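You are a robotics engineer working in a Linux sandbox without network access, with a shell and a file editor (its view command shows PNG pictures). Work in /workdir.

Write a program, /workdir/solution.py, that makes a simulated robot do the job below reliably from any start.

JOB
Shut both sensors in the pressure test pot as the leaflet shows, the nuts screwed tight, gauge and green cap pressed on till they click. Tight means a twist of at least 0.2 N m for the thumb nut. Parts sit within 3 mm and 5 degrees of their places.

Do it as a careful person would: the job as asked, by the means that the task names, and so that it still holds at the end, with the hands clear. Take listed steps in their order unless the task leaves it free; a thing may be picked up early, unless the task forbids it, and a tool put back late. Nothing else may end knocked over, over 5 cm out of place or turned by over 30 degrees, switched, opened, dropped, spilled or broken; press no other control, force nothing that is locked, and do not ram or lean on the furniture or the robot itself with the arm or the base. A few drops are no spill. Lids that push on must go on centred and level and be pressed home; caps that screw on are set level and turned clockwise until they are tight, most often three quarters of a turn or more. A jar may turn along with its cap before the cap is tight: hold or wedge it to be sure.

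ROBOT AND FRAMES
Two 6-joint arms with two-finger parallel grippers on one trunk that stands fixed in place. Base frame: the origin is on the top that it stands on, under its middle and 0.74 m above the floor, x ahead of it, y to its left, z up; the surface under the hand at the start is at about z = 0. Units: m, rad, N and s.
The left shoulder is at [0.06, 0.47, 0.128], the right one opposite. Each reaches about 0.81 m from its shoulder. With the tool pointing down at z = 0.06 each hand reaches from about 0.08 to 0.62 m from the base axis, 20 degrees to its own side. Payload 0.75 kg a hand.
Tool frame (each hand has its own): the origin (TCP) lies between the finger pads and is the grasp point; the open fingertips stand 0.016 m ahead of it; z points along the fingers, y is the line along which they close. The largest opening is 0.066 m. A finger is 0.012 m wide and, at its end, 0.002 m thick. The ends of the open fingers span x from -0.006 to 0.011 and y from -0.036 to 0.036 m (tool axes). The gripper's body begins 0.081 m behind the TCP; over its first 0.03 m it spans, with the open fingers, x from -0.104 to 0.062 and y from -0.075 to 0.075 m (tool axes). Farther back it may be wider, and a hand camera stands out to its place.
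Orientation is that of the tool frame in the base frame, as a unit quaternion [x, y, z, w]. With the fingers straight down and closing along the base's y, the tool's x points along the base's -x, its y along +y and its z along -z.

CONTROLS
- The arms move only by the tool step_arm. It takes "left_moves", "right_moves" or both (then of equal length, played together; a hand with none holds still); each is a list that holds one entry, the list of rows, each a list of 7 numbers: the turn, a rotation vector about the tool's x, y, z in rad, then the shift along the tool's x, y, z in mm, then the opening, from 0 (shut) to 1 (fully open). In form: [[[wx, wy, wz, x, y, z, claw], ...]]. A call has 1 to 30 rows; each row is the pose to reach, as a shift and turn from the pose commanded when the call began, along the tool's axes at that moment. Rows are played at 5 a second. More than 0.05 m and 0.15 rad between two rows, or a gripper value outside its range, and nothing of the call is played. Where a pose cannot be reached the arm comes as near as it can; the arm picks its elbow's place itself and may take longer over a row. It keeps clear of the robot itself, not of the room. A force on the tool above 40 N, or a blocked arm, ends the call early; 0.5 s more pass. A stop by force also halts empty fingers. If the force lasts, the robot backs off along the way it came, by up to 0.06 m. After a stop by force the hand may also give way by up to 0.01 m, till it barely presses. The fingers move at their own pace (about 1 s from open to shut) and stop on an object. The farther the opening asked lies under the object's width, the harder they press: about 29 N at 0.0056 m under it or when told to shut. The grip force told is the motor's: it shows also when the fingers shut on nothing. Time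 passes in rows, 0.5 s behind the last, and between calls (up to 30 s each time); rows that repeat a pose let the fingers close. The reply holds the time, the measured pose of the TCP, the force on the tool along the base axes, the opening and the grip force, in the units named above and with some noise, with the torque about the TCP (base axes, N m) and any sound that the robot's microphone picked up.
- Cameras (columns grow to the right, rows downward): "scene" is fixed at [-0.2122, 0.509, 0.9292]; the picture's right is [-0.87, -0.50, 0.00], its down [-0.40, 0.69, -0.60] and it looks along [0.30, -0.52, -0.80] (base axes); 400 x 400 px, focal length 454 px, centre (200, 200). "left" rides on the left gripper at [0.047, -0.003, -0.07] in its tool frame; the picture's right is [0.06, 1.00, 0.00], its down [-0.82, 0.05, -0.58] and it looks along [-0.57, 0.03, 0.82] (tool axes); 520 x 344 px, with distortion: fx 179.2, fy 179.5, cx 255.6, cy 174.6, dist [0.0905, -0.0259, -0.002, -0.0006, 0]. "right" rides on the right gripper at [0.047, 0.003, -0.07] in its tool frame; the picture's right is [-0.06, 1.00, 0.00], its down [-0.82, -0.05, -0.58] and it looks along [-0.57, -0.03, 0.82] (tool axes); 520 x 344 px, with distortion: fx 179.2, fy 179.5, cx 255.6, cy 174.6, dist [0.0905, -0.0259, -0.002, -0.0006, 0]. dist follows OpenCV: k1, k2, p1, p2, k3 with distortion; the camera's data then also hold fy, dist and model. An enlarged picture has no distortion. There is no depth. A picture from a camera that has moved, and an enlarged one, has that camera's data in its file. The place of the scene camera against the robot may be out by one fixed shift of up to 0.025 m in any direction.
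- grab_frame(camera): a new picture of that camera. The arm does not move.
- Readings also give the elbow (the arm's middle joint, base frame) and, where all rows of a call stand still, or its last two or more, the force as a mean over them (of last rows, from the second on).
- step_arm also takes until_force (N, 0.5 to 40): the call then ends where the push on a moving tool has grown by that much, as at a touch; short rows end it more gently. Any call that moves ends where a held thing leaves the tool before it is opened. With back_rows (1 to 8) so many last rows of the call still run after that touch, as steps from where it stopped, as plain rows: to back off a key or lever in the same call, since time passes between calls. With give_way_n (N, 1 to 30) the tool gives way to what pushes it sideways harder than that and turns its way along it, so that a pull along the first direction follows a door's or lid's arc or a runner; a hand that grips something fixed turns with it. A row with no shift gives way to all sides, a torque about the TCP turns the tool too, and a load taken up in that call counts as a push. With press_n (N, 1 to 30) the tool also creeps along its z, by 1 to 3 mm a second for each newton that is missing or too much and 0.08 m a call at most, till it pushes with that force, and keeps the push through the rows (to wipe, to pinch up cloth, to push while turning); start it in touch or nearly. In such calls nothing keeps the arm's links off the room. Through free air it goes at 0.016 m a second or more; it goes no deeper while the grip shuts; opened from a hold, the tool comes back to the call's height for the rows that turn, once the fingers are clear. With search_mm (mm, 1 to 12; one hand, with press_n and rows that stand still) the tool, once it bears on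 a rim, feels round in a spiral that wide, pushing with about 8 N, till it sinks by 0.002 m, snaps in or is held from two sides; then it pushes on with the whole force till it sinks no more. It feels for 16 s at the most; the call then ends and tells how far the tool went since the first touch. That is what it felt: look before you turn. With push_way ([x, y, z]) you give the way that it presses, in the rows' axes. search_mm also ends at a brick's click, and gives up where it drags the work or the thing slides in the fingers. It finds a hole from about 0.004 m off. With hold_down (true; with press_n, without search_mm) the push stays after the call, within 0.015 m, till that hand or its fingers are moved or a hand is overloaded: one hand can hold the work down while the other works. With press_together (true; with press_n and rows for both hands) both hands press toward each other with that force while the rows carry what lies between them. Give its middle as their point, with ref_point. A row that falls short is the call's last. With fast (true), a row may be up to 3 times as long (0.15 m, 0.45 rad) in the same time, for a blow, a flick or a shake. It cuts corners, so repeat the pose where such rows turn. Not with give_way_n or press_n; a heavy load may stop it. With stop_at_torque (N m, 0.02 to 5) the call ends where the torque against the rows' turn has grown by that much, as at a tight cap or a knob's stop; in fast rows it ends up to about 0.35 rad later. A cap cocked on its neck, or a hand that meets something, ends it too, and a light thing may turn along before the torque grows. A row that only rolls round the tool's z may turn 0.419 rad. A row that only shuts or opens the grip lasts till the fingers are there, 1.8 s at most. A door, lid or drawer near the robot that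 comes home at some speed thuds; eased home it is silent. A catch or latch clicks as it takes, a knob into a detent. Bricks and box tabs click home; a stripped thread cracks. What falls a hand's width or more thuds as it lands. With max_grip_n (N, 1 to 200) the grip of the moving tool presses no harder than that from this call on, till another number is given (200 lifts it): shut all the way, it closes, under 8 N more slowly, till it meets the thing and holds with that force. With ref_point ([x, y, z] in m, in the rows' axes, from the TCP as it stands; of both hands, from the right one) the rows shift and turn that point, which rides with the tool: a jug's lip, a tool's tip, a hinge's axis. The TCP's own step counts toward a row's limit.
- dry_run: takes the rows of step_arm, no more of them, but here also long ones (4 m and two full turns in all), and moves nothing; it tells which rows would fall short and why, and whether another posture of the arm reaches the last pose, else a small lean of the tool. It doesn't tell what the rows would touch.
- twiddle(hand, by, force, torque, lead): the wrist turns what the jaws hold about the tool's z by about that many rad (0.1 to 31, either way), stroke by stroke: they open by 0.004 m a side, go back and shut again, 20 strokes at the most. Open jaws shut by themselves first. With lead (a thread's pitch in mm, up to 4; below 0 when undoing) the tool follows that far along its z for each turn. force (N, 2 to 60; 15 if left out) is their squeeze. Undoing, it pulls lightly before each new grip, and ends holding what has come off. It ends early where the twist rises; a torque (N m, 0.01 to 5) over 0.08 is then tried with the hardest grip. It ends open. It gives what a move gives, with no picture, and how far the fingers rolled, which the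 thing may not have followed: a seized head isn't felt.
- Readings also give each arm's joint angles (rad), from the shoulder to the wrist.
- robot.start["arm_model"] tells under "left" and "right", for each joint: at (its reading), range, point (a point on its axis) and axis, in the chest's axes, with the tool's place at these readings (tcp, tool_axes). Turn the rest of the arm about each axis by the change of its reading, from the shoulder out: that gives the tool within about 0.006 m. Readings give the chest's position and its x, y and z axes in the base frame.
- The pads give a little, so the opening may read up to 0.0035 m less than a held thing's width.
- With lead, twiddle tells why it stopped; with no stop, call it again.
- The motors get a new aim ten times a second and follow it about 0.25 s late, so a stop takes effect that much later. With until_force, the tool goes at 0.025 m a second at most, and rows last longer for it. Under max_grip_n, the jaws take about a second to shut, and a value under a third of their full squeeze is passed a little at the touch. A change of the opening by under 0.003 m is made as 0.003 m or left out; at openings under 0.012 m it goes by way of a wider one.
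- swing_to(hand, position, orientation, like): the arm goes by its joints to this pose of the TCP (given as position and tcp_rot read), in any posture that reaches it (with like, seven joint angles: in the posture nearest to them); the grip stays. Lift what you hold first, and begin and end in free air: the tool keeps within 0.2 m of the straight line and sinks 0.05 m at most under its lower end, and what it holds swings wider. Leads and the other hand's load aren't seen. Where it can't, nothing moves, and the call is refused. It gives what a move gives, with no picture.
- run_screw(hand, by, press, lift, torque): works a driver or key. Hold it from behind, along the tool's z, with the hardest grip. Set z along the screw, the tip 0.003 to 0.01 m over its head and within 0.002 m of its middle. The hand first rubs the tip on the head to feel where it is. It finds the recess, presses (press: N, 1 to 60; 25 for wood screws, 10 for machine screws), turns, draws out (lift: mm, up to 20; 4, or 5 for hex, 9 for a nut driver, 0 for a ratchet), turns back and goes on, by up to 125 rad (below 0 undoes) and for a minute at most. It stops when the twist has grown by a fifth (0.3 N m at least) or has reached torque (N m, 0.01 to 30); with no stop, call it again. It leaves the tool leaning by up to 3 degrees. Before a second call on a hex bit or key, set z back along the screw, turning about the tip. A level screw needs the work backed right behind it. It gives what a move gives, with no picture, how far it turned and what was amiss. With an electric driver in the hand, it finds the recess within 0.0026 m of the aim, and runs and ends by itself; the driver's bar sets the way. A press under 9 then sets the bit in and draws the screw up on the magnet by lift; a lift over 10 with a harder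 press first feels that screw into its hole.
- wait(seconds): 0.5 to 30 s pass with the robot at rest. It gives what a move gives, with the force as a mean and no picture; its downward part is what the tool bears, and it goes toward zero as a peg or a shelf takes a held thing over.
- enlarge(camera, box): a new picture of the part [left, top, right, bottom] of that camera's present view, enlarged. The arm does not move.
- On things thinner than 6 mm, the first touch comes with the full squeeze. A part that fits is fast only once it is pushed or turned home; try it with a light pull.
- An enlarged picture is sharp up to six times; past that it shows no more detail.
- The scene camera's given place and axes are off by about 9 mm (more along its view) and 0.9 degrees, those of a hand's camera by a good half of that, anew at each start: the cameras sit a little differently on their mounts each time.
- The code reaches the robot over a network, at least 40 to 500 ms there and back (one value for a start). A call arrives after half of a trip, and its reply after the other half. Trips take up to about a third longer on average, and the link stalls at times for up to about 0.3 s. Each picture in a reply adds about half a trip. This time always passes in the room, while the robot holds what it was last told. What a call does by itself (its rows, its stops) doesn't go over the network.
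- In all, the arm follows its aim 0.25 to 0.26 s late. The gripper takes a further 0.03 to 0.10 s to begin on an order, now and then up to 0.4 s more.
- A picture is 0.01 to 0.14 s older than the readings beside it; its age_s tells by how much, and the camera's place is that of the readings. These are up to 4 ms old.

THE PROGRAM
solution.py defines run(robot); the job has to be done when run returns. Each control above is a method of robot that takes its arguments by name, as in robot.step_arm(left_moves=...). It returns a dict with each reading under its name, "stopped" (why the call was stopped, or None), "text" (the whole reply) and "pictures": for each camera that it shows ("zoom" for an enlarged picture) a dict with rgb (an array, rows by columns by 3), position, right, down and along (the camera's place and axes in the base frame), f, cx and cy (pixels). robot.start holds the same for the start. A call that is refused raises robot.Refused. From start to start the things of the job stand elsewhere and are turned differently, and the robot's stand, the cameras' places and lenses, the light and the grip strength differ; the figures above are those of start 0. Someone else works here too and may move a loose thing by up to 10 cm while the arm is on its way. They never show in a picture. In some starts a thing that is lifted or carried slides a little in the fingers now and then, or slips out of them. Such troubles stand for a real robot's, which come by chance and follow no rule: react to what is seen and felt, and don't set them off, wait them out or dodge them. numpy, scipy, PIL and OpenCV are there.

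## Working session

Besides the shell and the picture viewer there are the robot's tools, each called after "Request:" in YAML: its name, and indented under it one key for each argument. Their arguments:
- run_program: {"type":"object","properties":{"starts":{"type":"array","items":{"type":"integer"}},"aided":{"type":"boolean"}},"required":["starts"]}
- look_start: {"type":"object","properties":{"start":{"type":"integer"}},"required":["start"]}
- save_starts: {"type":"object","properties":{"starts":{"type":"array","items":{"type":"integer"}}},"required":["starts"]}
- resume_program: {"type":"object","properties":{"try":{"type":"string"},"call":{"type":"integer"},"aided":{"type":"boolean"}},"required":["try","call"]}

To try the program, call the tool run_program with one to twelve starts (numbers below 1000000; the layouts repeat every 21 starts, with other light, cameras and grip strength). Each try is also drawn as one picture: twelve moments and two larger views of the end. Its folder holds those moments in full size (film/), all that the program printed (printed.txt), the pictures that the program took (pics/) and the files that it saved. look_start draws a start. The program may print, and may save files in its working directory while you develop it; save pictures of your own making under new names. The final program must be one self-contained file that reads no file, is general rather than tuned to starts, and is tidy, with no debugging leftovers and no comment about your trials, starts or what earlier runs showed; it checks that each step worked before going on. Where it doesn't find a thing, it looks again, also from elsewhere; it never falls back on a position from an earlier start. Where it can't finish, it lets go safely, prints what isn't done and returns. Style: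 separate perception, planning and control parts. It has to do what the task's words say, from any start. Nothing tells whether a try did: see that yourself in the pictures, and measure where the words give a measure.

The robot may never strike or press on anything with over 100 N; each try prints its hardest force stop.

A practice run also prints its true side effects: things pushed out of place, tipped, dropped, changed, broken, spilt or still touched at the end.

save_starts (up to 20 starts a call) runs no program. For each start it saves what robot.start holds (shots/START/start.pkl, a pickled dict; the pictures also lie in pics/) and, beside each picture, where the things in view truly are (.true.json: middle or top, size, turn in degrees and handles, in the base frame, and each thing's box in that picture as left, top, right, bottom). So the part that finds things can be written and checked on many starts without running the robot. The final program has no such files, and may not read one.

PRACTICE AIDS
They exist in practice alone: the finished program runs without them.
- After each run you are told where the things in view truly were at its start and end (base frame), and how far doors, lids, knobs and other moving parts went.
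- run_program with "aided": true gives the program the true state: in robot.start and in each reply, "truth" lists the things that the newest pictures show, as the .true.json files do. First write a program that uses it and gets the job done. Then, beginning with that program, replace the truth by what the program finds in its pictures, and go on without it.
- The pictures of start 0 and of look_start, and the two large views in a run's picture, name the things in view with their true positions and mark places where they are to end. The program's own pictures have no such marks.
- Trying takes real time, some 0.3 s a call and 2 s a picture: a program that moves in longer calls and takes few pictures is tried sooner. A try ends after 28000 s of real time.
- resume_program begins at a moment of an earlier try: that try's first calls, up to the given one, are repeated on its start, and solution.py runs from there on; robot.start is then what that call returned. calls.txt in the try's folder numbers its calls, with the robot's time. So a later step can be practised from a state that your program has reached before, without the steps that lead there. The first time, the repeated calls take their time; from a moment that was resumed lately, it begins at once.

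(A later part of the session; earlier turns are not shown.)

View /workdir/v/a.png

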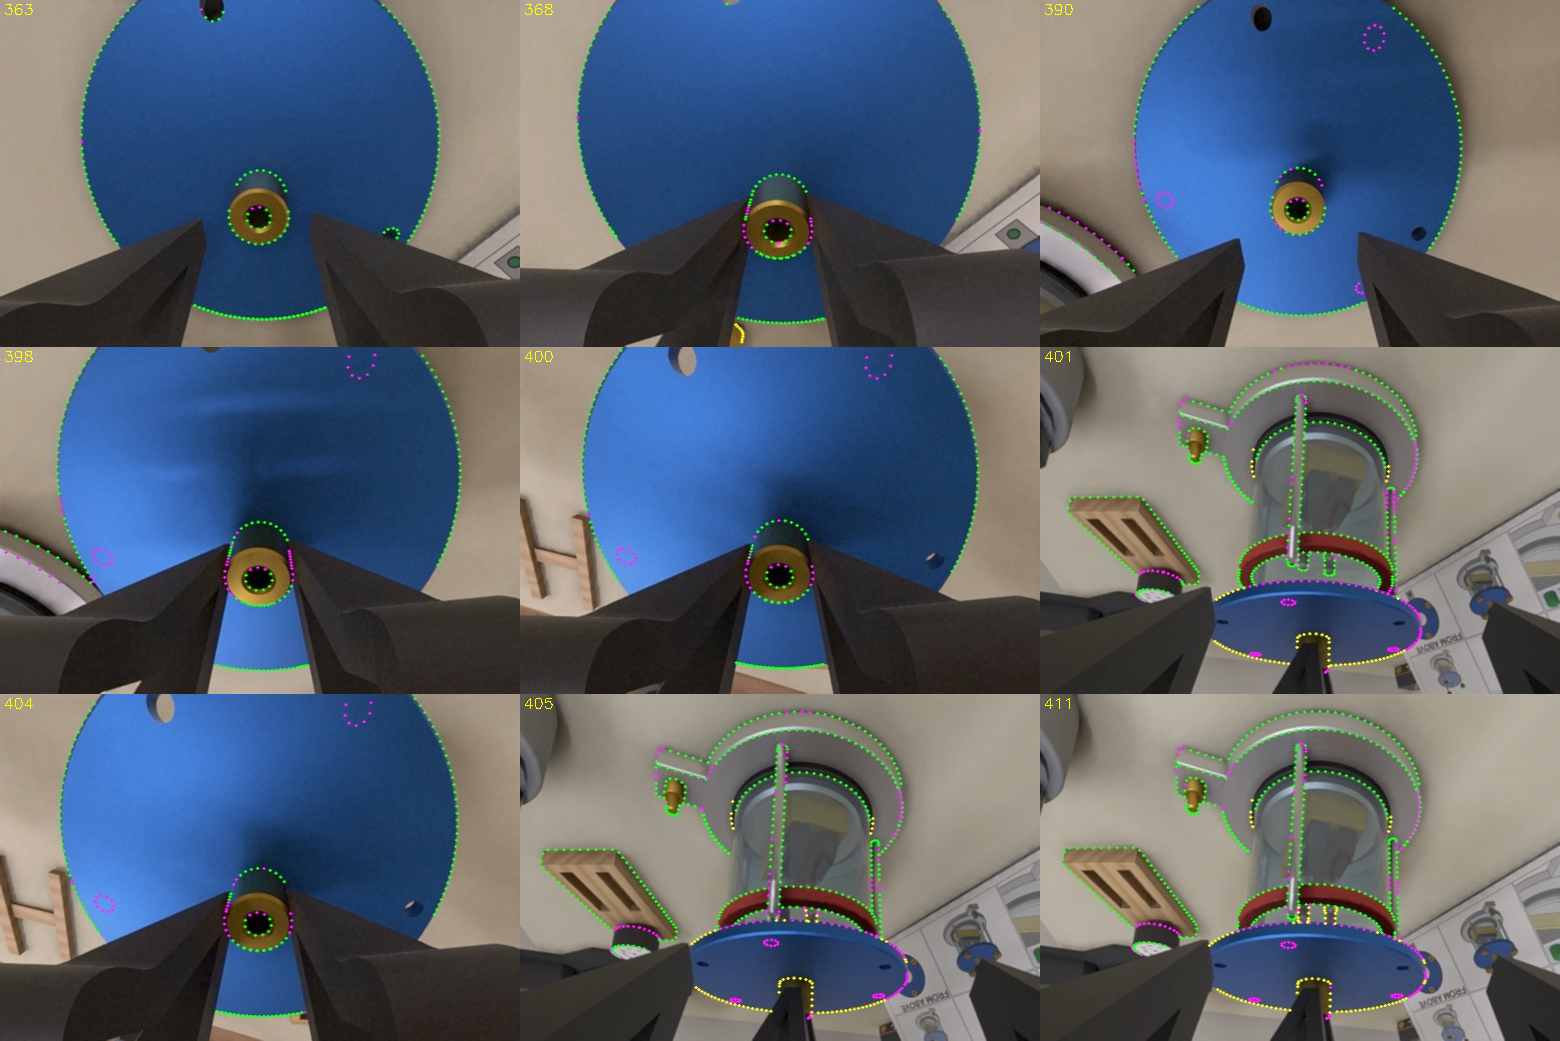

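```bash
cd /workdir && cat src/d_finder.py
```

```text
# ======================================================================
# Perception: finding parts on the table by their colour and footprint.
# ======================================================================

# Each colour's range against the table: lightness, red against green, blue against green.
COLOURS = {
    'table': ((-0.5, -0.035, -0.05), (0.4, 0.04, 0.04)),
    'grey': ((-0.65, -0.09, 0.055), (1, 0.02, 0.25)),
    'white': ((0.02, -0.09, 0.055), (1, 0.02, 0.25)),
    'black': ((-3, -0.12, -0.1), (-0.62, 0.13, 0.28)),
    'red': ((-2, 0.5, -0.25), (0.5, 2, 0.3)),
    'blue': ((-2, -2, 0.35), (0.6, -0.25, 2)),
    'green': ((-2, -2, -2), (0.4, -0.25, -0.1)),
    'yellow': ((-2, -0.05, -2), (0.8, 0.4, -0.3)),
    'glass': ((-0.8, -0.33, 0.0), (0.3, -0.055, 0.17)),
    'wood': ((-1.1, 0.08, -0.3), (0.3, 0.27, 0.0)),
    'sheen': ((-0.65, -0.12, 0.1), (-0.33, 0.03, 0.3)),
    'pitch': ((-3, -0.2, -0.2), (-1.2, 0.25, 0.3)),
}


class Hue:
    """The colours that some skins may show; `sure` is how much it tells against such a skin if none shows."""

    def __init__(self, skins, colours, sure=1.0):
        self.skins, self.colours, self.sure = skins, colours, sure

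    def covers(self, skin_numbers, *more):
        return np.isin(skin_numbers, [SKIN_NUMBER[skin] for skin in (*self.skins, *more)])


HUES = [Hue(['black'], ['black', 'sheen', 'pitch']), Hue(['white', 'steel', 'steel top'], ['grey'], 0.3),
        Hue(['yellow', 'yellow top', 'brass'], ['yellow']), Hue(['glass'], ['glass'], 0.4),
        *[Hue([colour], [colour]) for colour in ('red', 'blue', 'green')]]


def hues_of(shape):
    return [hue for hue in HUES if any(solid.skin in hue.skins for solid in shape.solids)]


class Footprint:
    """How a part looks from above: a patch of colour at a height, with none of it beyond `margin`.

    `size` is a ring's two radii, or a rectangle's two sides if it has `yaws`. Its
    `marks` are spots of a skin that tell how it is turned. It is sought up to `slant` from straight down."""

    CELL = 2.5

    def __init__(self, colour, height, size, margin, yaws=0, marks=None, slant=50):
        self.colour, self.height, self.marks, self.slant = colour, height, marks, slant
        self.yaws = np.arange(max(yaws, 1)) * np.pi / max(yaws, 1)
        extent = int(((np.hypot(*size) / 2 if yaws else size[1]) + margin + 12) / self.CELL)
        x, y = np.meshgrid(*[np.arange(-extent, extent + 1) * self.CELL] * 2)
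        self.stencils = []
        for yaw in self.yaws:
            if yaws:
                beyond = np.maximum(np.abs(x * np.cos(yaw) + y * np.sin(yaw)) - size[0] / 2,
                                    np.abs(y * np.cos(yaw) - x * np.sin(yaw)) - size[1] / 2)
            else:
                beyond = np.maximum(np.hypot(x, y) - size[1], size[0] - np.hypot(x, y))
            masks = beyond <= 0, (beyond > margin) & (beyond < margin + 9)
            self.stencils.append([(mask / mask.sum()).astype(np.float32) for mask in masks])


FOOTPRINTS = {
    'base': Footprint('grey', 14, (-1, 72), 5, marks=('brass', [INLET + 20 * UP])),
    'lid': Footprint('blue', 13, (16, 71), 5, marks=('hole', [rod + 13.2 * UP for rod in RODS])),
    'barrel': Footprint('glass', 45, (38, 54), 26),
    'upper seal': Footprint('red', 6, (45.5, 54), 4),
    'lower seal': Footprint('black', 12, (45.5, 52.5), 4),
    'cradle': Footprint('yellow', 14, (74, 42), 6, yaws=18),
    'gauge': Footprint('white', 48, (-1, 21), 3, slant=42),
    'sensor': Footprint('black', 27, (62, 12), 6, yaws=18, slant=35),
    'nut': Footprint('yellow', 10, (4, 12), 6, slant=42),
    'cap': Footprint('green', 9, (-1, 6), 6, slant=42),
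}
FEET = {'lower seal': 9.0, 'gauge': 5.0, 'sensor': 4.0}
STOCK = ['base', 'lid', 'upper seal', 'lower seal', 'cradle', 'barrel', 'gauge', 'sensor 1', 'sensor 2',
         'nut 1', 'nut 2', 'nut 3', 'cap']


class Overlook:
    """What a picture shows of the table. Unless it is a whole one, the table's tone has to be given."""

    RANGE = 420.0
    COARSE = 4

    def __init__(self, belief, view, table=None):
        self.view, self.camera = view, belief.where(view.frame)
        self.height = self.camera[2, 3]
        tone = view.tone[::self.COARSE, ::self.COARSE]
        rows, columns = np.indices(tone.shape[:2])
        rays = view.rays(np.c_[columns.ravel(), rows.ravel()] * float(self.COARSE))
        depth, skins, _ = cast(belief.blockers(), self.camera, rays)
        rays = rays @ self.camera[:3, :3].T
        ground = self.camera[:3, 3] - rays * self.height / np.minimum(rays[:, 2:], -1e-3)
        near = np.isinf(depth) & (np.abs(ground[:, :2] - (180, 0)) < (200, 420)).all(axis=1)
        self.table, self.skins = table, skins.reshape(rows.shape)
        if table is None:
            self.table = np.median(tone.reshape(-1, 3)[near if near.sum() > 200 else np.isinf(depth)], axis=0)
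        tops = np.where(np.isinf(depth), 0, self.height + rays[:, 2] * np.minimum(depth, 1e4))
        tops = cv2.dilate(tops.reshape(rows.shape).astype(np.float32), np.ones((3, 3)))
        self.tops = cv2.resize(tops, tuple(view.size), interpolation=cv2.INTER_NEAREST)

    def mask(self, *colours):
        tone = self.view.tone - self.table
        return np.any([np.all((tone > low) & (tone < high), axis=2) for low, high in map(COLOURS.get, colours)], axis=0)

    def stray(self, hue):
        """Where the picture has this hue though nothing known accounts for it."""
        known = cv2.dilate(hue.covers(self.skins, 'robot', 'paper').astype(np.uint8), np.ones((2, 2)))
        known = cv2.resize(known, tuple(self.view.size), interpolation=cv2.INTER_NEAREST)
        return self.mask(*hue.colours) & (known == 0)

    def leads(self, shape):
        """The points at which stray patches of a shape's colours, and of about its size, are seen."""
        stray = np.any([self.stray(hue) for hue in hues_of(shape)], axis=0).astype(np.uint8)
        count, labels, stats, middles = cv2.connectedComponentsWithStats(
            cv2.morphologyEx(stray, cv2.MORPH_OPEN, np.ones((2, 2))))
        rays = self.view.rays(middles) @ self.camera[:3, :3].T
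        for label in range(1, count):
            area = stats[label, cv2.CC_STAT_AREA]
            if area >= 12 and rays[label, 2] < -0.3:
                height = np.median(self.tops[labels == label]) + min(shape.high - shape.low) / 2
                depth = (height - self.height) / rays[label, 2]
                point = self.camera[:3, 3] + depth * rays[label]
                if 0.12 < area * (depth / self.view.f / shape.radius) ** 2 < 5 and self.is_steep(point, 55):
                    yield point

    def read(self, image, points):
        """The image at these points, and whether nothing known hides them."""
        local = apply(inverse(self.camera), points)
        pixels = self.view.pixels(local)
        shown = (local[..., 2] > 20) & self.view.holds(pixels, 1) & (sample(self.tops, pixels) <= points[..., 2] + 1)
        return sample(image.astype(np.float32), pixels) * shown, shown.astype(np.float32)

    def is_steep(self, points, slant):
        """Whether these points are seen within `slant` degrees of straight down."""
        return np.linalg.norm(points[..., :2] - self.camera[:2, 3], axis=-1) < np.tan(slant * DEG) * self.height

    def candidates(self, footprint, foot):
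        """The poses at which the picture best matches a footprint, with their scores."""
        steps = np.arange(-self.RANGE, self.RANGE, footprint.CELL)
        x, y = np.meshgrid(steps, steps)
        points = np.dstack([x + self.camera[0, 3], y + self.camera[1, 3], np.full_like(x, footprint.height)])
        coloured, shown = self.read(self.mask(footprint.colour), points)
        ground = self.read(self.mask('table', 'wood') if foot else self.mask('table'), points)[0]
        scores = []
        for patch, border in footprint.stencils:
            inside, seen, outside, bare, rim = (
                cv2.filter2D(image, -1, stencil, borderType=cv2.BORDER_CONSTANT) for image, stencil in
                ((coloured, patch), (shown, patch), (coloured, border), (ground, border), (shown, border)))
            scores.append((inside / np.maximum(seen, 0.7) - outside / np.maximum(rim, 0.3))
                          * (rim > 0.4) * (bare > 0.45 * rim))
        best = np.max(scores, axis=0) * self.is_steep(points, footprint.slant)
        peaks = np.argwhere((best > 0.35) & (best == cv2.dilate(best, np.ones((9, 9)))))
        found = [(best[i, j], pose((*points[i, j, :2], foot))
                  @ turn(z=footprint.yaws[np.argmax([score[i, j] for score in scores])])) for i, j in peaks]
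        return sorted(found, key=lambda candidate: -candidate[0])[:5]

    def turned_to_marks(self, T, skin, spots):
        """The pose turned so that the spots fall where the picture shows that skin best, or None."""
        poses = [T @ turn(z=angle) for angle in np.radians(np.arange(0, 360, 1.5))]
        strength = (self.view.tone - self.table) @ SKIN_WEIGHTS[SKIN_NUMBER[skin], :3]
        pixels = self.view.pixels(np.array([apply(inverse(self.camera) @ turned, spots) for turned in poses]))
        shown = self.view.holds(pixels) & (sample(self.tops, pixels) <= 1)
        values = sample(cv2.GaussianBlur(strength, (0, 0), 0.8), pixels)
        if shown.mean() < 0.4:
            return None
        scores = ((values - np.median(values[shown])) * shown).sum(axis=1) / len(spots)
        return poses[np.argmax(scores)] if scores.max() > 0.2 else None

    def leaflet_votes(self, poses):
        """How well the leaflet's white face, with table around it, fits each of these poses."""
        face = [(x, -97 + 131 * up, 265 * up) for x in np.linspace(-195, 195, 7) for up in (0.05, 0.3, 0.6, 0.9)]
        around = [(x, -115, 0) for x in np.linspace(-195, 195, 7)]
        around += [(x, -97 + 131 * up, 265 * up) for x in (-228, 228) for up in (0.05, 0.2, 0.4, 0.6)]
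        points = np.einsum('nij,kj->nki', poses[:, :3, :3], face + around) + poses[:, None, :3, 3]
        white, table, free = self.mask('grey'), self.mask('table'), self.tops < 1
        images = (1.5 * white - 1.5 * table - 0.5) * free, (1.2 * table - 0.8 * white) * free
        return np.concatenate([self.read(images[0], some[:, :len(face)])[0].sum(axis=1)
                               + self.read(images[1], some[:, len(face):])[0].sum(axis=1)
                               for some in np.array_split(points, len(points) // 20000 + 1)])


class Silhouettes:
    """Compares a shape, turned any way, with the stray colours that some pictures show near a point."""

    def __init__(self, overlooks, shape, centre, slack):
        self.overlooks, self.shape, self.centre = overlooks, shape, centre
        cell = max(shape.radius, slack) / 12
        half, reach = int(1.5 * shape.radius / cell), int(slack / cell)
        self.offsets = np.mgrid[(slice(-reach, reach + 1),) * 3].reshape(3, 2 * reach + 1, -1).T * cell
        margin = 2 * reach + 1
        steps = np.arange(-half - margin, half + margin + 1) * cell
        plane = centre + np.dstack([*np.meshgrid(steps, steps), np.zeros((len(steps), len(steps)))])
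        self.rays, self.spots, self.evidence = [], [], []
        for overlook in overlooks:
            sight = unit(overlook.camera[:3, 3] - centre)
            local = apply(inverse(overlook.camera), plane[margin:-margin, margin:-margin])
            self.rays.append(local / local[..., 2:])
            self.spots.append((self.offsets - self.offsets[..., 2:] * sight / sight[2])[..., :2] / cell + half + margin)
            weight = sight[2] * (cell / shape.radius) ** 2 / len(overlooks)
            signs = {hue: overlook.stray(hue) - hue.sure * ~overlook.mask(*hue.colours) for hue in hues_of(shape)}
            blur = 0.4 * cell * overlook.view.f / local[..., 2].mean()
            self.evidence.append({hue: weight * overlook.read(cv2.GaussianBlur(sign, (0, 0), blur), plane)[0]
                                  for hue, sign in signs.items()})

    def match(self, attitude):
        """The best score for the shape turned this way, and its pose: rather low, but not below the table."""
        T = pose(self.centre) @ attitude @ pose(-self.shape.middle)
        heights = apply(T, self.shape.points)[:, 2].min() + self.offsets[..., 2]
        scores = 0.02 * np.minimum(heights + 4, 0) - 0.0005 * (heights - heights.min())
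        for overlook, rays, spots, evidence in zip(self.overlooks, self.rays, self.spots, self.evidence):
            skins = cast([(T, self.shape)], overlook.camera, rays.reshape(-1, 3))[1].reshape(rays.shape[:2])
            for hue, image in evidence.items():
                stencil = hue.covers(skins).astype(np.float32)
                scores = scores + sample(cv2.filter2D(image.astype(np.float32), -1, stencil), spots)
        return scores.max(), pose(self.offsets.reshape(-1, 3)[np.argmax(scores)]) @ T

    def ranked(self, attitudes):
        return sorted(map(self.match, attitudes), key=lambda match: -match[0])


def attitudes_of(name, count):
    """The ways in which a part may lie, with `count` of them to half a turn."""
    steepest = count if kind_of(name) in ('nut', 'cap', 'gauge', 'cradle') else count // 2
    rolls = range(count if kind_of(name) in ('sensor', 'cradle') else 1)
    return [turn(z=way) @ turn(x=tilt) @ turn(z=roll * np.pi / count)
            for tilt in np.arange(steepest + 1) * np.pi / count for roll in rolls
            for way in np.linspace(0, 2 * np.pi, max(1, round(2 * count * np.sin(tilt))), endpoint=False)]


class Finder:
    """Enters parts into the belief when they are first seen, and drops those that other views deny."""

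    VAGUE = 12.0

    def __init__(self, belief, eyes):
        self.belief, self.eyes = belief, eyes
        self.votes, self.tables = {}, {}
        self.first_doubts = belief.cov.copy()

    def missing(self, names=STOCK):
        return [name for name in names if name not in self.belief.parts or self.votes[name] < 2]

    def distrust(self, name):
        """From now on the part counts as missing until it is seen again."""
        self.votes[name] = min(self.votes.get(name, 0), 1)
        self.eyes.denied.discard(name)

    def fit_in_turn(self, view, names, near=False):
        """Fits these parts one after the other. Gives how well the picture bears them out, and the fits."""
        support, fits = 0.0, []
        for name in names:
            fit = Fit(self.belief, view, name, near=near)
            if self.eyes.good(fit):
                fit.accept()
            support += min(fit.count, 60) * (fit.share - 0.3 if self.eyes.good(fit) else min(0.0, fit.share - 0.3))
            fits.append(fit)
        return support, fits

    def fit_known(self, view):
        """Fits all known parts. While the camera's place is in doubt the first fit may mislead the others,
        so each part is tried first and the best whole is kept, if there is a good one."""
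        belief = self.belief
        known = [name for name in STOCK if name in belief.parts]
        firsts = [name for name in known if belief.doubt(view.frame, name)[3:].max() > self.VAGUE]
        if len(firsts) < 2:
            return self.fit_in_turn(view, known)[1]
        mean, cov = belief.mean, belief.cov
        outcomes = [(5.0, [], mean, cov)]
        for first in firsts:
            belief.mean, belief.cov = mean, cov.copy()
            if self.eyes.good(Fit(belief, view, first)):
                support, fits = self.fit_in_turn(view, sorted(known, key=lambda name: name != first))
                outcomes.append((support, fits, belief.mean, belief.cov))
        _, fits, belief.mean, belief.cov = max(outcomes, key=lambda outcome: outcome[0])
        return fits

    def take_stock(self, view, names=STOCK):
        """Checks the parts that are known against a whole picture, and seeks those that are not."""
        belief, overlook = self.belief, Overlook(self.belief, view)
        for fit in self.fit_known(view):
            plain = fit.count >= 20 and overlook.is_steep(belief.where(fit.name)[:3, 3], 45)
            if self.eyes.good(fit):
                self.votes[fit.name] += 1
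            elif plain and fit.share < 0.3 and fit.name in names:
                self.votes[fit.name] -= 1
                if self.votes[fit.name] <= 0:
                    del belief.parts[fit.name]
        overlook = Overlook(belief, view)
        self.tables[view.camera] = overlook.table
        for name in names:
            if name not in belief.parts and (kind_of(name) != 'sensor' or 'holder' in belief.parts):
                if self.seek(overlook, name):
                    self.votes[name] = 1
                    overlook = Overlook(belief, view)
        if 'gauge' in belief.parts and 'holder' not in belief.parts:
            self.seek_holder(overlook)

    def review(self, views):
        """Goes through the pictures again from the present estimate, as large first corrections leave errors.
        Gives the least share of the parts in plain sight that one camera's pictures bear out."""
        belief, mean, share = self.belief, dict(self.belief.mean), 0.0
        for near in (True, False, True):
            belief.cov = np.pad(self.first_doubts, (0, len(belief.cov) - len(self.first_doubts)))
            belief.mean = belief.mean if near else mean
            for name in belief.parts:
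                T, foot = belief.where(name), FEET.get(kind_of(name), 0.0)
                upright = pose((*T[:2, 3], foot if T[2, 3] > foot - 6 else 0.0)) @ turn(z=bearing(T[:3, 0]))
                belief.put(name, upright, spread((0.2, 0.2, 3), (10, 10, 0.4)))
            verdicts, names = {}, sorted(belief.parts, key=lambda name: -self.votes[name])
            for view in self.recalled(views):
                fits = self.fit_in_turn(view, names, near=True)[1] if near else self.fit_known(view)
                verdicts.setdefault(view.camera, []).extend(self.eyes.good(fit) for fit in fits if fit.count >= 25)
            share = min((np.mean(verdict) for verdict in verdicts.values() if verdict), default=0.0)
            if near and share > 0.7:
                break
        return share

    def recalled(self, views):
        """These pictures, each with the arms believed to stand as they did then."""
        belief = self.belief
        joints, openings = dict(belief.joints), belief.openings
        for view in views + [None]:
            for hand in HANDS:
                belief.move_joints(hand, (view.joints if view else joints)[hand])
            belief.openings = dict(view.openings) if view else openings
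            if view:
                yield view

    def seek(self, overlook, name):
        belief, footprint = self.belief, FOOTPRINTS[kind_of(name)]
        for _, T in overlook.candidates(footprint, FEET.get(kind_of(name), 0.0)):
            if self.try_at(overlook, name, T, footprint) and self.has_room(name):
                return self.eyes.confirm(overlook.view, name) or not belief.parts.pop(name)
            belief.parts.pop(name, None)
        return False

    def has_room(self, name):
        """Whether the part is apart from the robot and from the other parts."""
        belief, T = self.belief, self.belief.where(name)
        others = [other for other in belief.parts if other not in (name, 'holder', 'leaflet')]
        bodies = MAST + [belief.limbs(hand, belief.joints[hand])[0] for hand in HANDS]
        bodies += [(belief.where(other), belief.parts[other]) for other in others]
        return all(gap_between(T, belief.parts[name], *body, 1.0) > -2 for body in bodies)

    def try_at(self, overlook, name, T, footprint):
        """Enters the part at about T if its outline is there."""
        belief, view = self.belief, overlook.view
        doubt = spread((0.2, 0.2, 5), (30, 30, 4 if T[2, 3] else 0.4))
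        for slack in (5.0, 2.0):
            belief.put(name, T, doubt)
            cov = belief.cov.copy()
            belief.tie(view.frame, name, slack)
            fit = Fit(belief, view, name)
            T = T @ step_pose(fit.step * (0, 0, 1, 1, 1, 0))
            belief.cov = cov
            if footprint.marks and slack > 2:
                T = overlook.turned_to_marks(T, *footprint.marks)
            if T is None or fit.count < 12:
                return False
        if not self.eyes.good(fit) or (footprint.marks and fit.marked < 0.4):
            return False
        belief.put(name, T, doubt)
        belief.tie(view.frame, name, 2.0)
        return True

    def leads(self, view, name):
        """The points at which a whole picture may show a part that is missing, the likeliest first."""
        belief, shape = self.belief, SHAPES[kind_of(name)]
        self.take_stock(view, [name])
        matches = [(0.3, belief.where(name))] if belief.parts.pop(name, None) else []
        overlook = Overlook(belief, view)
        matches += [Silhouettes([overlook], shape, point, 0.6 * shape.radius).ranked(attitudes_of(name, 4))[0]
                    for point in overlook.leads(shape)]
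        return [apply(T, shape.middle) for score, T in sorted(matches, key=lambda match: -match[0]) if score > 0.13]

    def identify(self, name, views, point):
        """Enters a part in whatever pose these close pictures of a point show it; tells whether they do."""
        belief, shape = self.belief, SHAPES[kind_of(name)]
        overlooks = [Overlook(belief, view, self.tables[view.camera]) for view in self.recalled(views)]
        for count, slack in ((4, 15 + 0.6 * shape.radius), (8, 0.5 * shape.radius)):
            matches = Silhouettes(overlooks, shape, point, slack).ranked(attitudes_of(name, count))
            point = apply(matches[0][1], shape.middle)
        poses = []
        for score, T in matches:
            if score > 0.75 * matches[0][0] and all(length(T[:3, :3] - other[:3, :3]) > 0.8 for other in poses):
                poses.append(T)
        mean, cov, outcomes = dict(belief.mean), belief.cov, []
        for T in poses[:8]:
            for first, doubt in enumerate((9, 7, 5, 3)):
                belief.mean, belief.cov = dict(mean), cov.copy()
                belief.put(name, T, doubt * spread(1, shape.radius / 80))
                order = views[first % len(views):] + views[:first % len(views)]
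                fits = [self.fit_in_turn(view, [name])[1][0] for view in self.recalled(order)]
                T = belief.where(name)
            support = sum(fit.count * (fit.share - 0.45) for fit in fits)
            outcomes.append((support, sum(map(self.eyes.good, fits)), belief.mean, belief.cov))
        self.debug = matches, poses, outcomes
        _, good, belief.mean, belief.cov = max(outcomes, key=lambda outcome: outcome[0], default=(0, 0, mean, cov))
        self.votes[name] = good
        if good < 2:
            belief.parts.pop(name, None)
        return good >= 2

    def seek_holder(self, overlook):
        """Enters the wooden holder and the sensors, which stand in it beside the gauge."""
        belief = self.belief
        backs = [(x - 46, y, 29) for x in (-57, -47, -15, -5) for y in (-17, 17)]
        T = overlook.turned_to_marks(belief.where('gauge'), 'black', backs)
        if T is None or not overlook.is_steep(T[:3, 3], 42):
            return
        places = {'holder': shift(-46, 0, -5), 'sensor 1': shift(-77, 17, -1), 'sensor 2': shift(-77, -17, -1)}
        for name, place in places.items():
            belief.put(name, inverse(belief.where('gauge')) @ T @ place, spread((0.2, 0.2, 3), (1.5, 3, 1)), 'gauge')
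            belief.attach(name, None)
        found = all(self.eyes.confirm(overlook.view, name) for name in ('sensor 1', 'sensor 2'))
        for name in places:
            self.votes[name] = 1
            if not found:
                del belief.parts[name]

    def place_leaflet(self, views):
        """Enters the leaflet where these pictures agree that it is; the last one shows it best."""
        grid = itertools.product(np.arange(-330, 640, 25), np.arange(-300, 301, 25), np.radians(np.arange(-40, 41, 10)))
        steps = np.array([(x, y, yaw + np.copysign(np.pi / 2, 150 - x)) for x, y, yaw in grid if abs(x - 150) > 220])
        overlooks = [Overlook(self.belief, view) for view in self.recalled(views)]
        for _ in range(2):
            poses = np.array([shift(x, y) @ turn(z=yaw) for x, y, yaw in steps])
            votes = sum(overlook.leaflet_votes(poses) for overlook in overlooks)
            steps = steps[np.argmax(votes)] + list(itertools.product(
                np.arange(-24, 25, 6), np.arange(-40, 41, 10), np.radians(np.arange(-10, 11, 2))))
        if votes.max() > 15:
            self.belief.put('leaflet', poses[np.argmax(votes)], spread((0.3, 0.3, 3), (25, 8, 1)))
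            self.eyes.confirm(views[-1], 'leaflet')
```

```bash
cd /workdir && cat src/c_perception.py
```

```text
# ======================================================================
# Perception: one joint estimate of the parts' poses and of the arms' and
# cameras' own errors, corrected by fitting outlines to pictures.
# ======================================================================

def spread(rotation, position):
    """Six standard deviations from degrees and mm, each given as one number or three."""
    return np.r_[np.ones(3) * rotation * DEG, np.ones(3) * position]


def sliding(T, turned, shifted, unevenness=0.0):
    """The spread of a part that has slid on the table. If it does not stand level, it may have moved any way."""
    if tilt_of(T) > 4 * DEG:
        return spread(turned, 0.7 * shifted)
    return spread((unevenness / 2, unevenness / 2, turned), (shifted, shifted, unevenness))


def read_pose(reading, hand):
    return pose(np.array(reading[hand + '_position']) * 1000,
                Rotation.from_quat(reading[hand + '_tcp_rot']).as_matrix())


def picture_pose(picture):
    axes = np.c_[picture['right'], picture['down'], picture['along']]
    return pose(np.array(picture['position']) * 1000, Rotation.from_matrix(axes).as_matrix())


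class Belief:
    """A Kalman filter over a tree of frames: hands, cameras and parts."""

    JOINT_DOUBT = np.r_[np.full(6, 3.0 * DEG), np.array([0.0, 0.5, 0.5, 0.3, 0.5, 0.0]) * DEG + 1e-6]
    SLACK = spread(0.1, 0.4)
    MOUNT_DOUBT = {'scene': spread(1.0, 15), 'left': spread(0.7, 6), 'right': spread(0.7, 6)}

    def __init__(self, start):
        self.mean, self.slots, self.parents, self.cov = {}, {}, {}, np.zeros((0, 0))
        self.chains, self.joints, self.mounts, self.openings = {}, {}, {}, {}
        self.parts, self.clutter, self.cache = {}, [], {}
        chest = pose(np.array(start['chest position']) * 1000,
                     Rotation.from_matrix(np.array(start['chest axes']).T).as_matrix())
        for hand in HANDS:
            self.chains[hand] = Chain(start['arm_model'][hand], chest)
            self.enter(hand, np.eye(4), self.SLACK)
            self.joints[hand] = self.chains[hand].home
        self.sense(start)
        for camera in self.MOUNT_DOUBT:
            carrier = self.chains[camera].forward(self.joints[camera])[0] if camera in HANDS else np.eye(4)
            self.mounts[camera] = inverse(carrier) @ picture_pose(start['pictures'][camera])
        self.forget()

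    def forget(self):
        """Drops all that has been learnt from pictures."""
        self.parts.clear()
        for hand in HANDS:
            self.enter(hand + ' joints', np.zeros(12), self.JOINT_DOUBT)
            self.enter(hand, np.eye(4), self.SLACK)
        for camera, doubt in self.MOUNT_DOUBT.items():
            self.enter(camera + ' camera', self.mounts[camera], doubt, camera if camera in HANDS else None)

    def enter(self, name, mean, doubt, parent=None):
        """Sets a frame anew, independent of all else."""
        if name not in self.slots:
            self.slots[name] = slice(len(self.cov), len(self.cov) + len(doubt))
            self.cov = np.pad(self.cov, (0, len(doubt)))
        slot = self.slots[name]
        self.cov[slot, :] = self.cov[:, slot] = 0
        self.cov[slot, slot] = np.diag(doubt ** 2)
        self.mean[name], self.parents[name] = mean, parent

    def put(self, name, T, doubt, parent=None):
        self.enter(name, T, doubt, parent)
        self.parts[name] = SHAPES[kind_of(name)]

    def loosen(self, name, doubt, frame=np.eye(4)):
        """Adds doubt, given in the part's own frame or in another one that moves with it."""
        slot, axes = self.slots[name], adjoint(frame) * doubt
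        self.cov[slot, slot] += axes @ axes.T

    def unsettle(self, name, amount=1.0):
        """Allows for a part having moved as it can: between the pads that hold it, in the pot, or on the table."""
        if self.parents[name] in HANDS:
            self.loosen(name, amount * spread((4, 6, 4), (4, 0.7, 4)), inverse(self.mean[name]) @ pose(FINGERTIP))
        else:
            self.loosen(name, amount * (spread(5, 4) if self.parents[name] else sliding(self.where(name), 6, 6)))

    def attach(self, name, parent):
        """From now on the part moves with another frame; it stays where it is."""
        self.mean[name], rows = self.relative(parent, name)
        self.parents[name] = parent
        slot = self.slots[name]
        self.cov[slot, :] = rows @ self.cov
        self.cov[:, slot] = self.cov @ rows.T

    def sense(self, reading):
        """Takes in the arms' readings."""
        for hand in HANDS:
            q = np.array(reading[hand + '_joint angles'])[Chain.JOINTS]
            T, J, _ = self.chains[hand].forward(q)
            weights = np.r_[np.full(3, 1 / 6e-4), np.full(3, 1 / 0.04)]
            miss = step_of(inverse(T) @ read_pose(reading, hand))
            rows = np.vstack([J * weights[:, None], np.eye(6) / 4e-4])
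            self.move_joints(hand, q + np.linalg.lstsq(rows, np.r_[miss * weights, np.zeros(6)], rcond=None)[0])
            self.openings[hand] = reading[hand + '_gripper_width'] * 1000

    def move_joints(self, hand, q):
        """What the arm's error had beyond its model fades as the arm moves on."""
        kept = np.exp(-length(q - self.joints[hand]) / 0.5)
        slot = self.slots[hand]
        self.joints[hand] = q
        self.mean[hand] = step_pose(kept * step_of(self.mean[hand]))
        self.cov[slot, :] *= kept
        self.cov[:, slot] *= kept
        self.cov[slot, slot] += np.diag((1 - kept ** 2) * self.SLACK ** 2)

    def arm(self, hand, q):
        """The tool's true pose at the readings q, its Jacobian by the arm's errors, and the joints' places."""
        errors = self.mean[hand + ' joints']
        key = q.tobytes() + errors.tobytes()
        if self.cache.get(hand, (None,))[0] != key:
            T, J, _ = self.chains[hand].forward(q)
            levers = -T[2, :3] @ J[3:] / 400
            T, J, pivots = self.chains[hand].forward(q + errors[:6] + errors[6:] * levers)
            self.cache[hand] = key, (T, np.c_[J, J * levers], pivots)
        return self.cache[hand][1]

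    def joints_for(self, hand, T, near=None):
        """The readings at which the tool is truly at T, or None."""
        chain = self.chains[hand]
        q = chain.solve(T) if near is None else near
        for _ in range(3):
            if q is not None:
                q = chain.refine(chain.forward(q)[0] @ inverse(self.tool_at(hand, q)) @ T, q)
        return q

    def tool_at(self, hand, q):
        return self.arm(hand, q)[0] @ self.mean[hand]

    def where(self, name):
        if name in HANDS:
            return self.tool_at(name, self.joints[name])
        return np.eye(4) if name is None else self.where(self.parents[name]) @ self.mean[name]

    def jacobian(self, name):
        """How the frame steps, in its own axes, with each entry of the state."""
        J = np.zeros((6, len(self.cov)))
        if name is not None:
            if name in HANDS:
                J[:, self.slots[name + ' joints']] = self.arm(name, self.joints[name])[1]
            else:
                J = self.jacobian(self.parents[name])
            J = adjoint(inverse(self.mean[name])) @ J
            J[:, self.slots[name]] += np.eye(6)
        return J

    def between(self, base, name):
        return inverse(self.where(base)) @ self.where(name)

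    def relative(self, base, name):
        T = self.between(base, name)
        return T, self.jacobian(name) - adjoint(inverse(T)) @ self.jacobian(base)

    def doubt(self, base, name):
        """The standard deviations of one frame against another."""
        J = self.relative(base, name)[1]
        return np.sqrt(np.diag(J @ self.cov @ J.T))

    def corrected(self, mean, change):
        self.mean = {name: value + change[self.slots[name]] if value.ndim == 1
                     else value @ step_pose(change[self.slots[name]]) for name, value in mean.items()}

    def learn(self, J, miss, doubt):
        """Takes in that J times the state's error is `miss`, give or take `doubt`."""
        gain = self.cov @ J.T @ np.linalg.inv(J @ self.cov @ J.T + np.diag(doubt ** 2))
        self.corrected(self.mean, gain @ miss)
        self.cov -= gain @ J @ self.cov
        self.cov = (self.cov + self.cov.T) / 2

    def tie(self, camera, name, doubt):
        """Takes in that the part is within `doubt` of the line of sight on which it is believed to be."""
        T, J = self.relative(camera, name)
        across = np.linalg.svd((T[:3, :3].T @ T[:3, 3])[None])[2][1:]
        self.learn(across @ J[3:], np.zeros(2), np.full(2, doubt))

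    def limbs(self, hand, q):
        """Poses and shapes of an arm, without its gripper."""
        pivots = self.arm(hand, q)[2]
        shoulder, elbow, wrist = pivots[[1, 2, 4]]
        return [link(shoulder * (1, 1, 0), shoulder + 35 * UP, 62), link(shoulder, elbow, 48), link(elbow, wrist, 36)]

    def arm_bodies(self, hand, q=None):
        q = self.joints[hand] if q is None else q
        return [(self.tool_at(hand, q), shape) for shape in gripper(round(self.openings[hand]))] + self.limbs(hand, q)

    def carried_by(self, frame):
        return [name for name in self.parts if self.parents[name] == frame]

    def blockers(self):
        """Poses and shapes of all that may hide a part from a camera."""
        bodies = [(self.where(name), shape) for name, shape in self.parts.items()] + MAST
        return bodies + [body for hand in HANDS for body in self.arm_bodies(hand)]


class View:
    """An undistorted picture, made ready for finding edges."""

    def __init__(self, belief, camera, picture):
        self.camera, self.frame = camera, camera + ' camera'
        self.f, self.centre = picture['f'], np.array([picture['cx'], picture['cy']]) - 0.5
        self.size = np.array(picture['rgb'].shape[1::-1])
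        self.colour = cv2.GaussianBlur(picture['rgb'].astype(np.float32), (0, 0), 0.7)
        logs = np.log(self.colour + 12)
        self.tone = np.dstack([logs.mean(axis=2), logs[..., 0] - logs[..., 1], logs[..., 2] - logs[..., 1]])
        self.joints, self.openings = dict(belief.joints), dict(belief.openings)

    def flatten_shadows(self):
        """Leaves no edges within what is dark."""
        level = cv2.threshold((self.tone[..., 0] * 40).astype(np.uint8), 0, 1, cv2.THRESH_OTSU)[0] / 40
        self.tone[..., 0] = np.maximum(self.tone[..., 0], level - 0.1)

    def pixels(self, points):
        return points[..., :2] / np.maximum(points[..., 2:], 1e-3) * self.f + self.centre

    def rays(self, pixels):
        return np.c_[(pixels - self.centre) / self.f, np.ones(len(pixels))]

    def holds(self, pixels, border=3):
        return np.all((pixels > border) & (pixels < self.size - 1 - border), axis=-1)


def sample(image, pixels):
    pixels = pixels.astype(np.float32)
    return cv2.remap(image, pixels[..., 0], pixels[..., 1], cv2.INTER_LINEAR, borderMode=cv2.BORDER_REPLICATE)


def cast(bodies, camera, rays):
    """For each ray of the camera: the depth, the skin and the solid that it meets first."""
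    depth, skin, met = np.full(len(rays), np.inf), np.zeros(len(rays), int), np.zeros(len(rays), np.int64)
    directions = unit(rays)
    for T, shape in bodies:
        A = inverse(T) @ camera
        eye, middle = A[:3, 3], A[:3, :3].T @ (shape.middle - A[:3, 3])
        ahead = np.maximum(directions @ middle, 0)
        near = np.nonzero(middle @ middle - ahead ** 2 < shape.radius ** 2)[0]
        if not len(near):
            continue
        local = rays[near] @ A[:3, :3].T
        for solid in shape.solids:
            with np.errstate(divide='ignore', invalid='ignore'):
                t, on_top = solid.hit(eye, local)
            first = t < depth[near]
            which = near[first]
            depth[which], met[which] = t[first], id(solid)
            skin[which] = np.where(on_top[first], SKIN_NUMBER[solid.top], SKIN_NUMBER[solid.skin])
    return depth, skin, met


class Outline:
    """The points of a shape at which the view should show an edge, and the contrast due there."""

    SPACING = 6.0

    def __init__(self, view, camera, T, shape, bodies):
        self.view = view
        A = inverse(camera) @ T
        eye = inverse(A)[:3, 3]
        spacing = self.SPACING * max(length(eye - shape.middle), 60) / view.f
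        edges = [solid.edges(eye, min(spacing, shape.radius / 6)) for solid in shape.solids]
        owners = np.concatenate([np.full(len(e[0]), id(solid), np.int64) for e, solid in zip(edges, shape.solids)])
        self.points, self.tangents = (np.vstack(column) for column in zip(*edges))
        self.marks = np.concatenate([np.full(len(e[0]), solid.aside) for e, solid in zip(edges, shape.solids)])
        self.weights = np.zeros((len(self.points), 4))
        self.project(A)
        owners = owners[self.keep((self.local[:, 2] > 15) & view.holds(self.pixels))]
        count = len(owners)
        sides = np.vstack([self.pixels - 0.25 * self.normals, self.pixels + 0.25 * self.normals])
        depth, skin, met = (column.reshape(2, count) for column in cast(bodies, camera, view.rays(sides)))
        before, after = SKIN_WEIGHTS[skin]
        self.weights = np.c_[after[:, :3] - before[:, :3], np.maximum(before[:, 3], after[:, 3])]
        own = met == owners
        self.outward = own[0] * 1.0 - own[1]
        stepped = (skin[0] != skin[1]) | ((np.minimum(depth, 1e6).max(axis=0) > self.local[:, 2] + 8)
                                          & (self.weights[:, 3] > 0.5))
        kept = own.any(axis=0) & stepped & (depth.min(axis=0) > self.local[:, 2] - 3.2) & self.weights.any(axis=1)
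        self.outward = self.outward[self.keep(kept)]

    def __len__(self):
        return len(self.points)

    def keep(self, which):
        for name in ('points', 'tangents', 'marks', 'weights', 'local', 'pixels', 'normals'):
            setattr(self, name, getattr(self, name)[which])
        return which

    def project(self, A):
        """Sees the points with the shape at A in the camera's frame."""
        self.A, self.local = A, apply(A, self.points)
        self.pixels = self.view.pixels(self.local)
        along = unit(self.view.pixels(apply(A, self.points + 0.01 * self.tangents)) - self.pixels)
        self.normals = np.c_[-along[:, 1], along[:, 0]]

    def slopes(self, directions):
        """How far the pixels move along these directions with a step of the shape."""
        z = self.local[:, 2:]
        g = np.c_[directions, -(directions * self.local[:, :2]).sum(axis=1, keepdims=True) / z] * self.view.f / z
        g = g @ self.A[:3, :3]
        return np.c_[np.cross(self.points, g), g]

    def contrast(self, steps):
        return np.einsum('ntc,nc->nt', steps, self.weights[:, :3]) + np.abs(steps[..., 0]) * self.weights[:, 3:]

    def best_shift(self, cov, flows):
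        """The likeliest mean shift in the picture that the covariance allows; each point flows its own way."""
        reach = 3.5 * np.sqrt(np.diag(cov)) + 1
        pitch = max(1.0, reach.max() / 20)
        shifts = np.stack(np.meshgrid(*[np.arange(-r, r + pitch, pitch) for r in reach]), axis=-1).reshape(-1, 2)
        tone = cv2.GaussianBlur(self.view.tone, (0, 0), 0.7 * pitch)
        pixels, across = self.pixels[:, None] + shifts @ flows.transpose(0, 2, 1), 1.2 * pitch * self.normals[:, None]
        votes = np.clip(self.contrast(sample(tone, pixels + across) - sample(tone, pixels - across)), -0.1, 0.3)
        unlikely = np.einsum('ni,ij,nj->n', shifts, np.linalg.inv(cov + np.eye(2)), shifts)
        return shifts[np.argmax(votes.mean(axis=0) - 0.002 * unlikely)]

    def offsets(self, reach):
        """How far along its normal each point has its edge, and that edge's contrast if it has one."""
        t = np.arange(-np.ceil(reach) - 1.5, np.ceil(reach) + 1.6, 0.5)
        line = self.pixels[:, None] + t[:, None] * self.normals[:, None]
        along = (self.normals[:, ::-1] * (1, -1))[:, None]
        tone, colour = (sum(sample(image, line + k * along) for k in (-1, 0, 1)) / 3
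                        for image in (self.view.tone, self.view.colour))
        t, rows = t[2:-2], np.arange(len(self))
        contrast = self.contrast(tone[:, 4:] - tone[:, :-4])
        slope = np.linalg.norm(colour[:, 3:-1] - colour[:, 1:-3], axis=2)
        rough = np.argmax(contrast * np.exp(-0.5 * (t / reach) ** 2), axis=1)
        peak = np.clip(np.argmax(slope * (np.abs(np.arange(len(t)) - rough[:, None]) <= 2), axis=1), 1, len(t) - 2)
        a, b, c = (slope[rows, peak + k] for k in (-1, 0, 1))
        offsets = t[peak] + 0.25 * np.clip((a - c) / np.minimum(a - 2 * b + c, -1e-6), -2, 2)
        return offsets, contrast[rows, rough] * ((contrast[rows, rough] > 0.06) & (b > 1.5) & (b >= a) & (b >= c))


class Fit:
    """Fits a shape to a view, searching as far as it may be off unless it is known to be `near`.

    The belief changes only with accept()."""

    FLOOR = np.diag(spread(0.08, 0.08) ** 2)

    def __init__(self, belief, view, name, shape=None, near=False, start=np.zeros(6)):
        self.belief, self.view, self.name, self.near = belief, view, name, near
        self.shape = shape or belief.parts[name]
        self.count, self.share, self.marks, self.marked, self.surprise, self.strength = 0, 0.0, 0, 0.0, 0.0, 0.0
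        self.mean = belief.mean
        J = belief.relative(view.frame, name)[1]
        self.prior = J @ belief.cov @ J.T + np.diag(spread(1e-3, 1e-3) ** 2)
        self.gain = belief.cov @ J.T @ np.linalg.inv(self.prior)
        self.take(start)
        self.run()
        belief.mean = self.mean

    def or_better(self):
        """The strongest of this fit and of those that begin at the corners of its doubt."""
        sizes, axes = np.linalg.eigh(self.prior[3:, 3:])
        corners = {tuple(np.where(sizes > 1, signs, 0)) for signs in itertools.product((-1.2, 1.2), repeat=3)}
        gain = self.prior[:, 3:] @ axes / np.sqrt(sizes)
        starts = [gain @ corner for corner in sorted(corners)]
        if self.marks and self.prior[2, 2] > (2 * DEG) ** 2:
            starts += [side * self.prior[2] / np.sqrt(self.prior[2, 2]) for side in (-1.2, 1.2)]
        fits = [Fit(self.belief, self.view, self.name, self.shape, start=start) for start in starts]
        return max([self] + fits, key=Fit.merit)

    def merit(self):
        return (self.strength + 0.03 * self.marked) * (self.count >= 12) - 0.001 * self.surprise

    def trace(self):
        belief = self.belief
        T = belief.where(self.name)
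        bodies = belief.blockers() if self.name in belief.parts else [(T, self.shape)]
        return Outline(self.view, belief.where(self.view.frame), T, self.shape, bodies)

    def take(self, step):
        self.step = step
        self.belief.corrected(self.mean, self.gain @ step)
        return self.belief.between(self.view.frame, self.name)

    def run(self):
        outline = self.trace()
        if len(outline) < 8:
            return
        flows = np.stack([outline.slopes(np.tile(axis, (len(outline), 1))) for axis in np.eye(2)], axis=1)
        flow = flows.mean(axis=0)
        cov, rest = flow @ self.prior @ flow.T, self.prior
        if np.trace(cov) > 1.5 and not self.near:
            gain = self.prior @ flow.T @ np.linalg.inv(cov + np.eye(2) * max(0.5, np.trace(cov) / 400))
            self.take(self.step + gain @ outline.best_shift(cov, flows @ gain))
            rest = self.prior - gain @ flow @ self.prior
            outline = self.trace()
        if len(outline) < 8:
            return
        G = outline.slopes(outline.normals)
        reach = np.clip(2.5 * np.sqrt(np.einsum('ni,ij,nj->n', G, rest, G).mean()), 3, 4 if self.near else 16)
        least = max(2.0, 2.5 * self.swell(outline))
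        while reach > least:
            outline.project(self.take(self.improve(outline, reach)))
            reach *= 0.65
        outline = self.trace()
        self.count = len(outline)
        if self.count < 8:
            return
        for _ in range(2):
            outline.project(self.take(self.improve(outline, least)))
        self.outline = outline
        self.share, self.marks = float(np.mean(self.agreeing)), outline.marks.sum()
        self.marked = (self.agreeing & outline.marks).sum() / max(self.marks, 12)
        self.surprise = float(self.softened()[0] @ np.linalg.solve(self.prior, self.softened()[0]))

    def swell(self, outline):
        """By how many pixels edges may look larger or smaller than life."""
        return np.hypot(0.15, self.shape.roughness * self.view.f / outline.local[:, 2].mean())

    def improve(self, outline, reach):
        """One robust least-squares step. The seventh unknown is how much larger than life edges look."""
        offsets, contrast = outline.offsets(reach)
        found = contrast > 0
        G = np.c_[outline.slopes(outline.normals), outline.outward]
        target = offsets + G[:, :6] @ self.step
        swell = self.swell(outline)
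        prior = np.pad(np.linalg.inv(self.prior), (0, 1))
        x, scale = np.r_[self.step, 0.0], reach / 2.5
        for _ in range(6):
            weights = found / (1 + ((target - G @ x) / scale) ** 2) ** 2 / (0.75 * scale) ** 2
            H, b = G.T @ (G * weights[:, None]), G.T @ (weights * target)
            H[6, 6] += 1 / swell ** 2
            x = np.linalg.solve(H + prior, b)
        self.information = H[:6, :6] - np.outer(H[:6, 6], H[6, :6]) / H[6, 6]
        self.pull = b[:6] - H[:6, 6] * b[6] / H[6, 6]
        self.agreeing = found & (np.abs(target - G @ x) < max(0.8, 3 * swell))
        self.strength = float(np.mean(np.minimum(contrast, 0.4) * self.agreeing))
        return x[:6]

    def softened(self):
        """The step and its covariance, allowing for a model that is not quite exact."""
        soften = np.linalg.inv(np.eye(6) + self.information @ self.FLOOR)
        cov = np.linalg.inv(np.linalg.inv(self.prior) + soften @ self.information)
        return cov @ soften @ self.pull, cov

    def accept(self):
        step, cov = self.softened()
        self.take(step)
        belief = self.belief
        belief.cov -= self.gain @ (self.prior - cov) @ self.gain.T
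        belief.cov = (belief.cov + belief.cov.T) / 2


class Eyes:
    """Takes pictures and keeps the belief true to them."""

    SHARES = {'base': 0.4, 'gauge': 0.35, 'holder': 0.4, 'sensor': 0.4, 'leaflet': 0.4, 'nut': 0.45, 'cap': 0.4}

    def __init__(self, robot, belief):
        self.robot, self.belief = robot, belief
        self.lenses = robot.start['pictures']
        self.denied = set()

    def box(self, camera, points):
        """The part of the camera's picture that shows these points."""
        lens = self.lenses[camera]
        size = np.array(lens['rgb'].shape[1::-1], float)
        local = apply(inverse(self.belief.where(camera + ' camera')), points)
        xy = local[:, :2] / np.maximum(local[:, 2:], 10)
        k1, k2 = lens.get('dist', (0, 0))[:2]
        r2 = np.minimum((xy ** 2).sum(axis=1, keepdims=True), 2.0)
        pixels = np.clip(xy * (1 + k1 * r2 + k2 * r2 ** 2) * lens['f'] + (lens['cx'], lens['cy']), 0, size)
        low, high = pixels.min(axis=0), pixels.max(axis=0)
        half = size / 2 * np.clip(((high - low + 16) / size).max(), 1 / 5, 1)
        middle = np.clip((low + high) / 2, half, size - half)
        return np.round(np.r_[middle - half, middle + half]).astype(int).tolist()

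    def view(self, camera, points=None):
        """A picture of these points, or of all that the camera sees."""
        box = [0, 0, *self.lenses[camera]['rgb'].shape[1::-1]] if points is None else self.box(camera, points)
        return View(self.belief, camera, self.robot.enlarge(camera=camera, box=box)['pictures']['zoom'])

    def good(self, fit):
        """Whether enough of the outline is there, and enough of the marks that tell how the part is turned."""
        return (fit.count >= 12 and fit.share >= self.SHARES.get(kind_of(fit.name), 0.55) and fit.surprise < 30
                and (fit.marks < 40 or fit.marked > 0.28))

    def judge(self, fit):
        """Whether a fit shows its part; if so, that is learnt from."""
        good = self.good(fit)
        if good:
            fit.accept()
            self.denied.discard(fit.name)
        elif fit.count >= 25 and fit.share < 0.15:
            self.denied.add(fit.name)
        return good

    def confirm(self, view, name, near=False):
        return self.judge(Fit(self.belief, view, name, near=near))

    def follow(self, view, name):
        """As confirm, but the part may have moved a little, if the view shows enough of it to tell."""
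        fit = Fit(self.belief, view, name)
        twisted = name == 'lid' and fit.marks >= 8 and fit.marked < 0.25
        if self.good(fit) and not twisted or fit.count < (80 if name == 'base' else 0):
            return self.judge(fit)
        cov = self.belief.cov.copy()
        self.belief.unsettle(name)
        moved = Fit(self.belief, view, name)
        moved = moved.or_better() if moved.count >= 12 else moved
        likely = self.good(moved) and moved.surprise < 18 and moved.count > 0.6 * fit.count
        if likely and (not self.good(fit) or moved.marked > 0.5):
            return self.judge(moved)
        self.belief.cov = cov
        return self.judge(fit)

    def look(self, camera, *names):
        """Takes a picture of these parts and tells which parts it shows."""
        belief = self.belief
        view = self.view(camera, np.vstack([apply(belief.where(name), belief.parts[name].points) for name in names]))
        return {name for name in sorted(belief.parts, key=lambda name: name not in names)
                if (self.follow(view, name) if name in names else name != 'leaflet' and self.confirm(view, name))}

    def measure_fingers(self, hand):
        """Learns how the camera sits on the hand from where it sees the fingers."""
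        opening = self.belief.openings[hand]
        shape = Shape(finger(1, opening), finger(-1, opening))
        view = self.view(hand, apply(self.belief.where(hand), shape.points[shape.points[:, 2] > -20]))
        view.flatten_shadows()
        for _ in range(2):
            fit = Fit(self.belief, view, hand, shape).or_better()
            if fit.share > 0.5:
                fit.accept()
```

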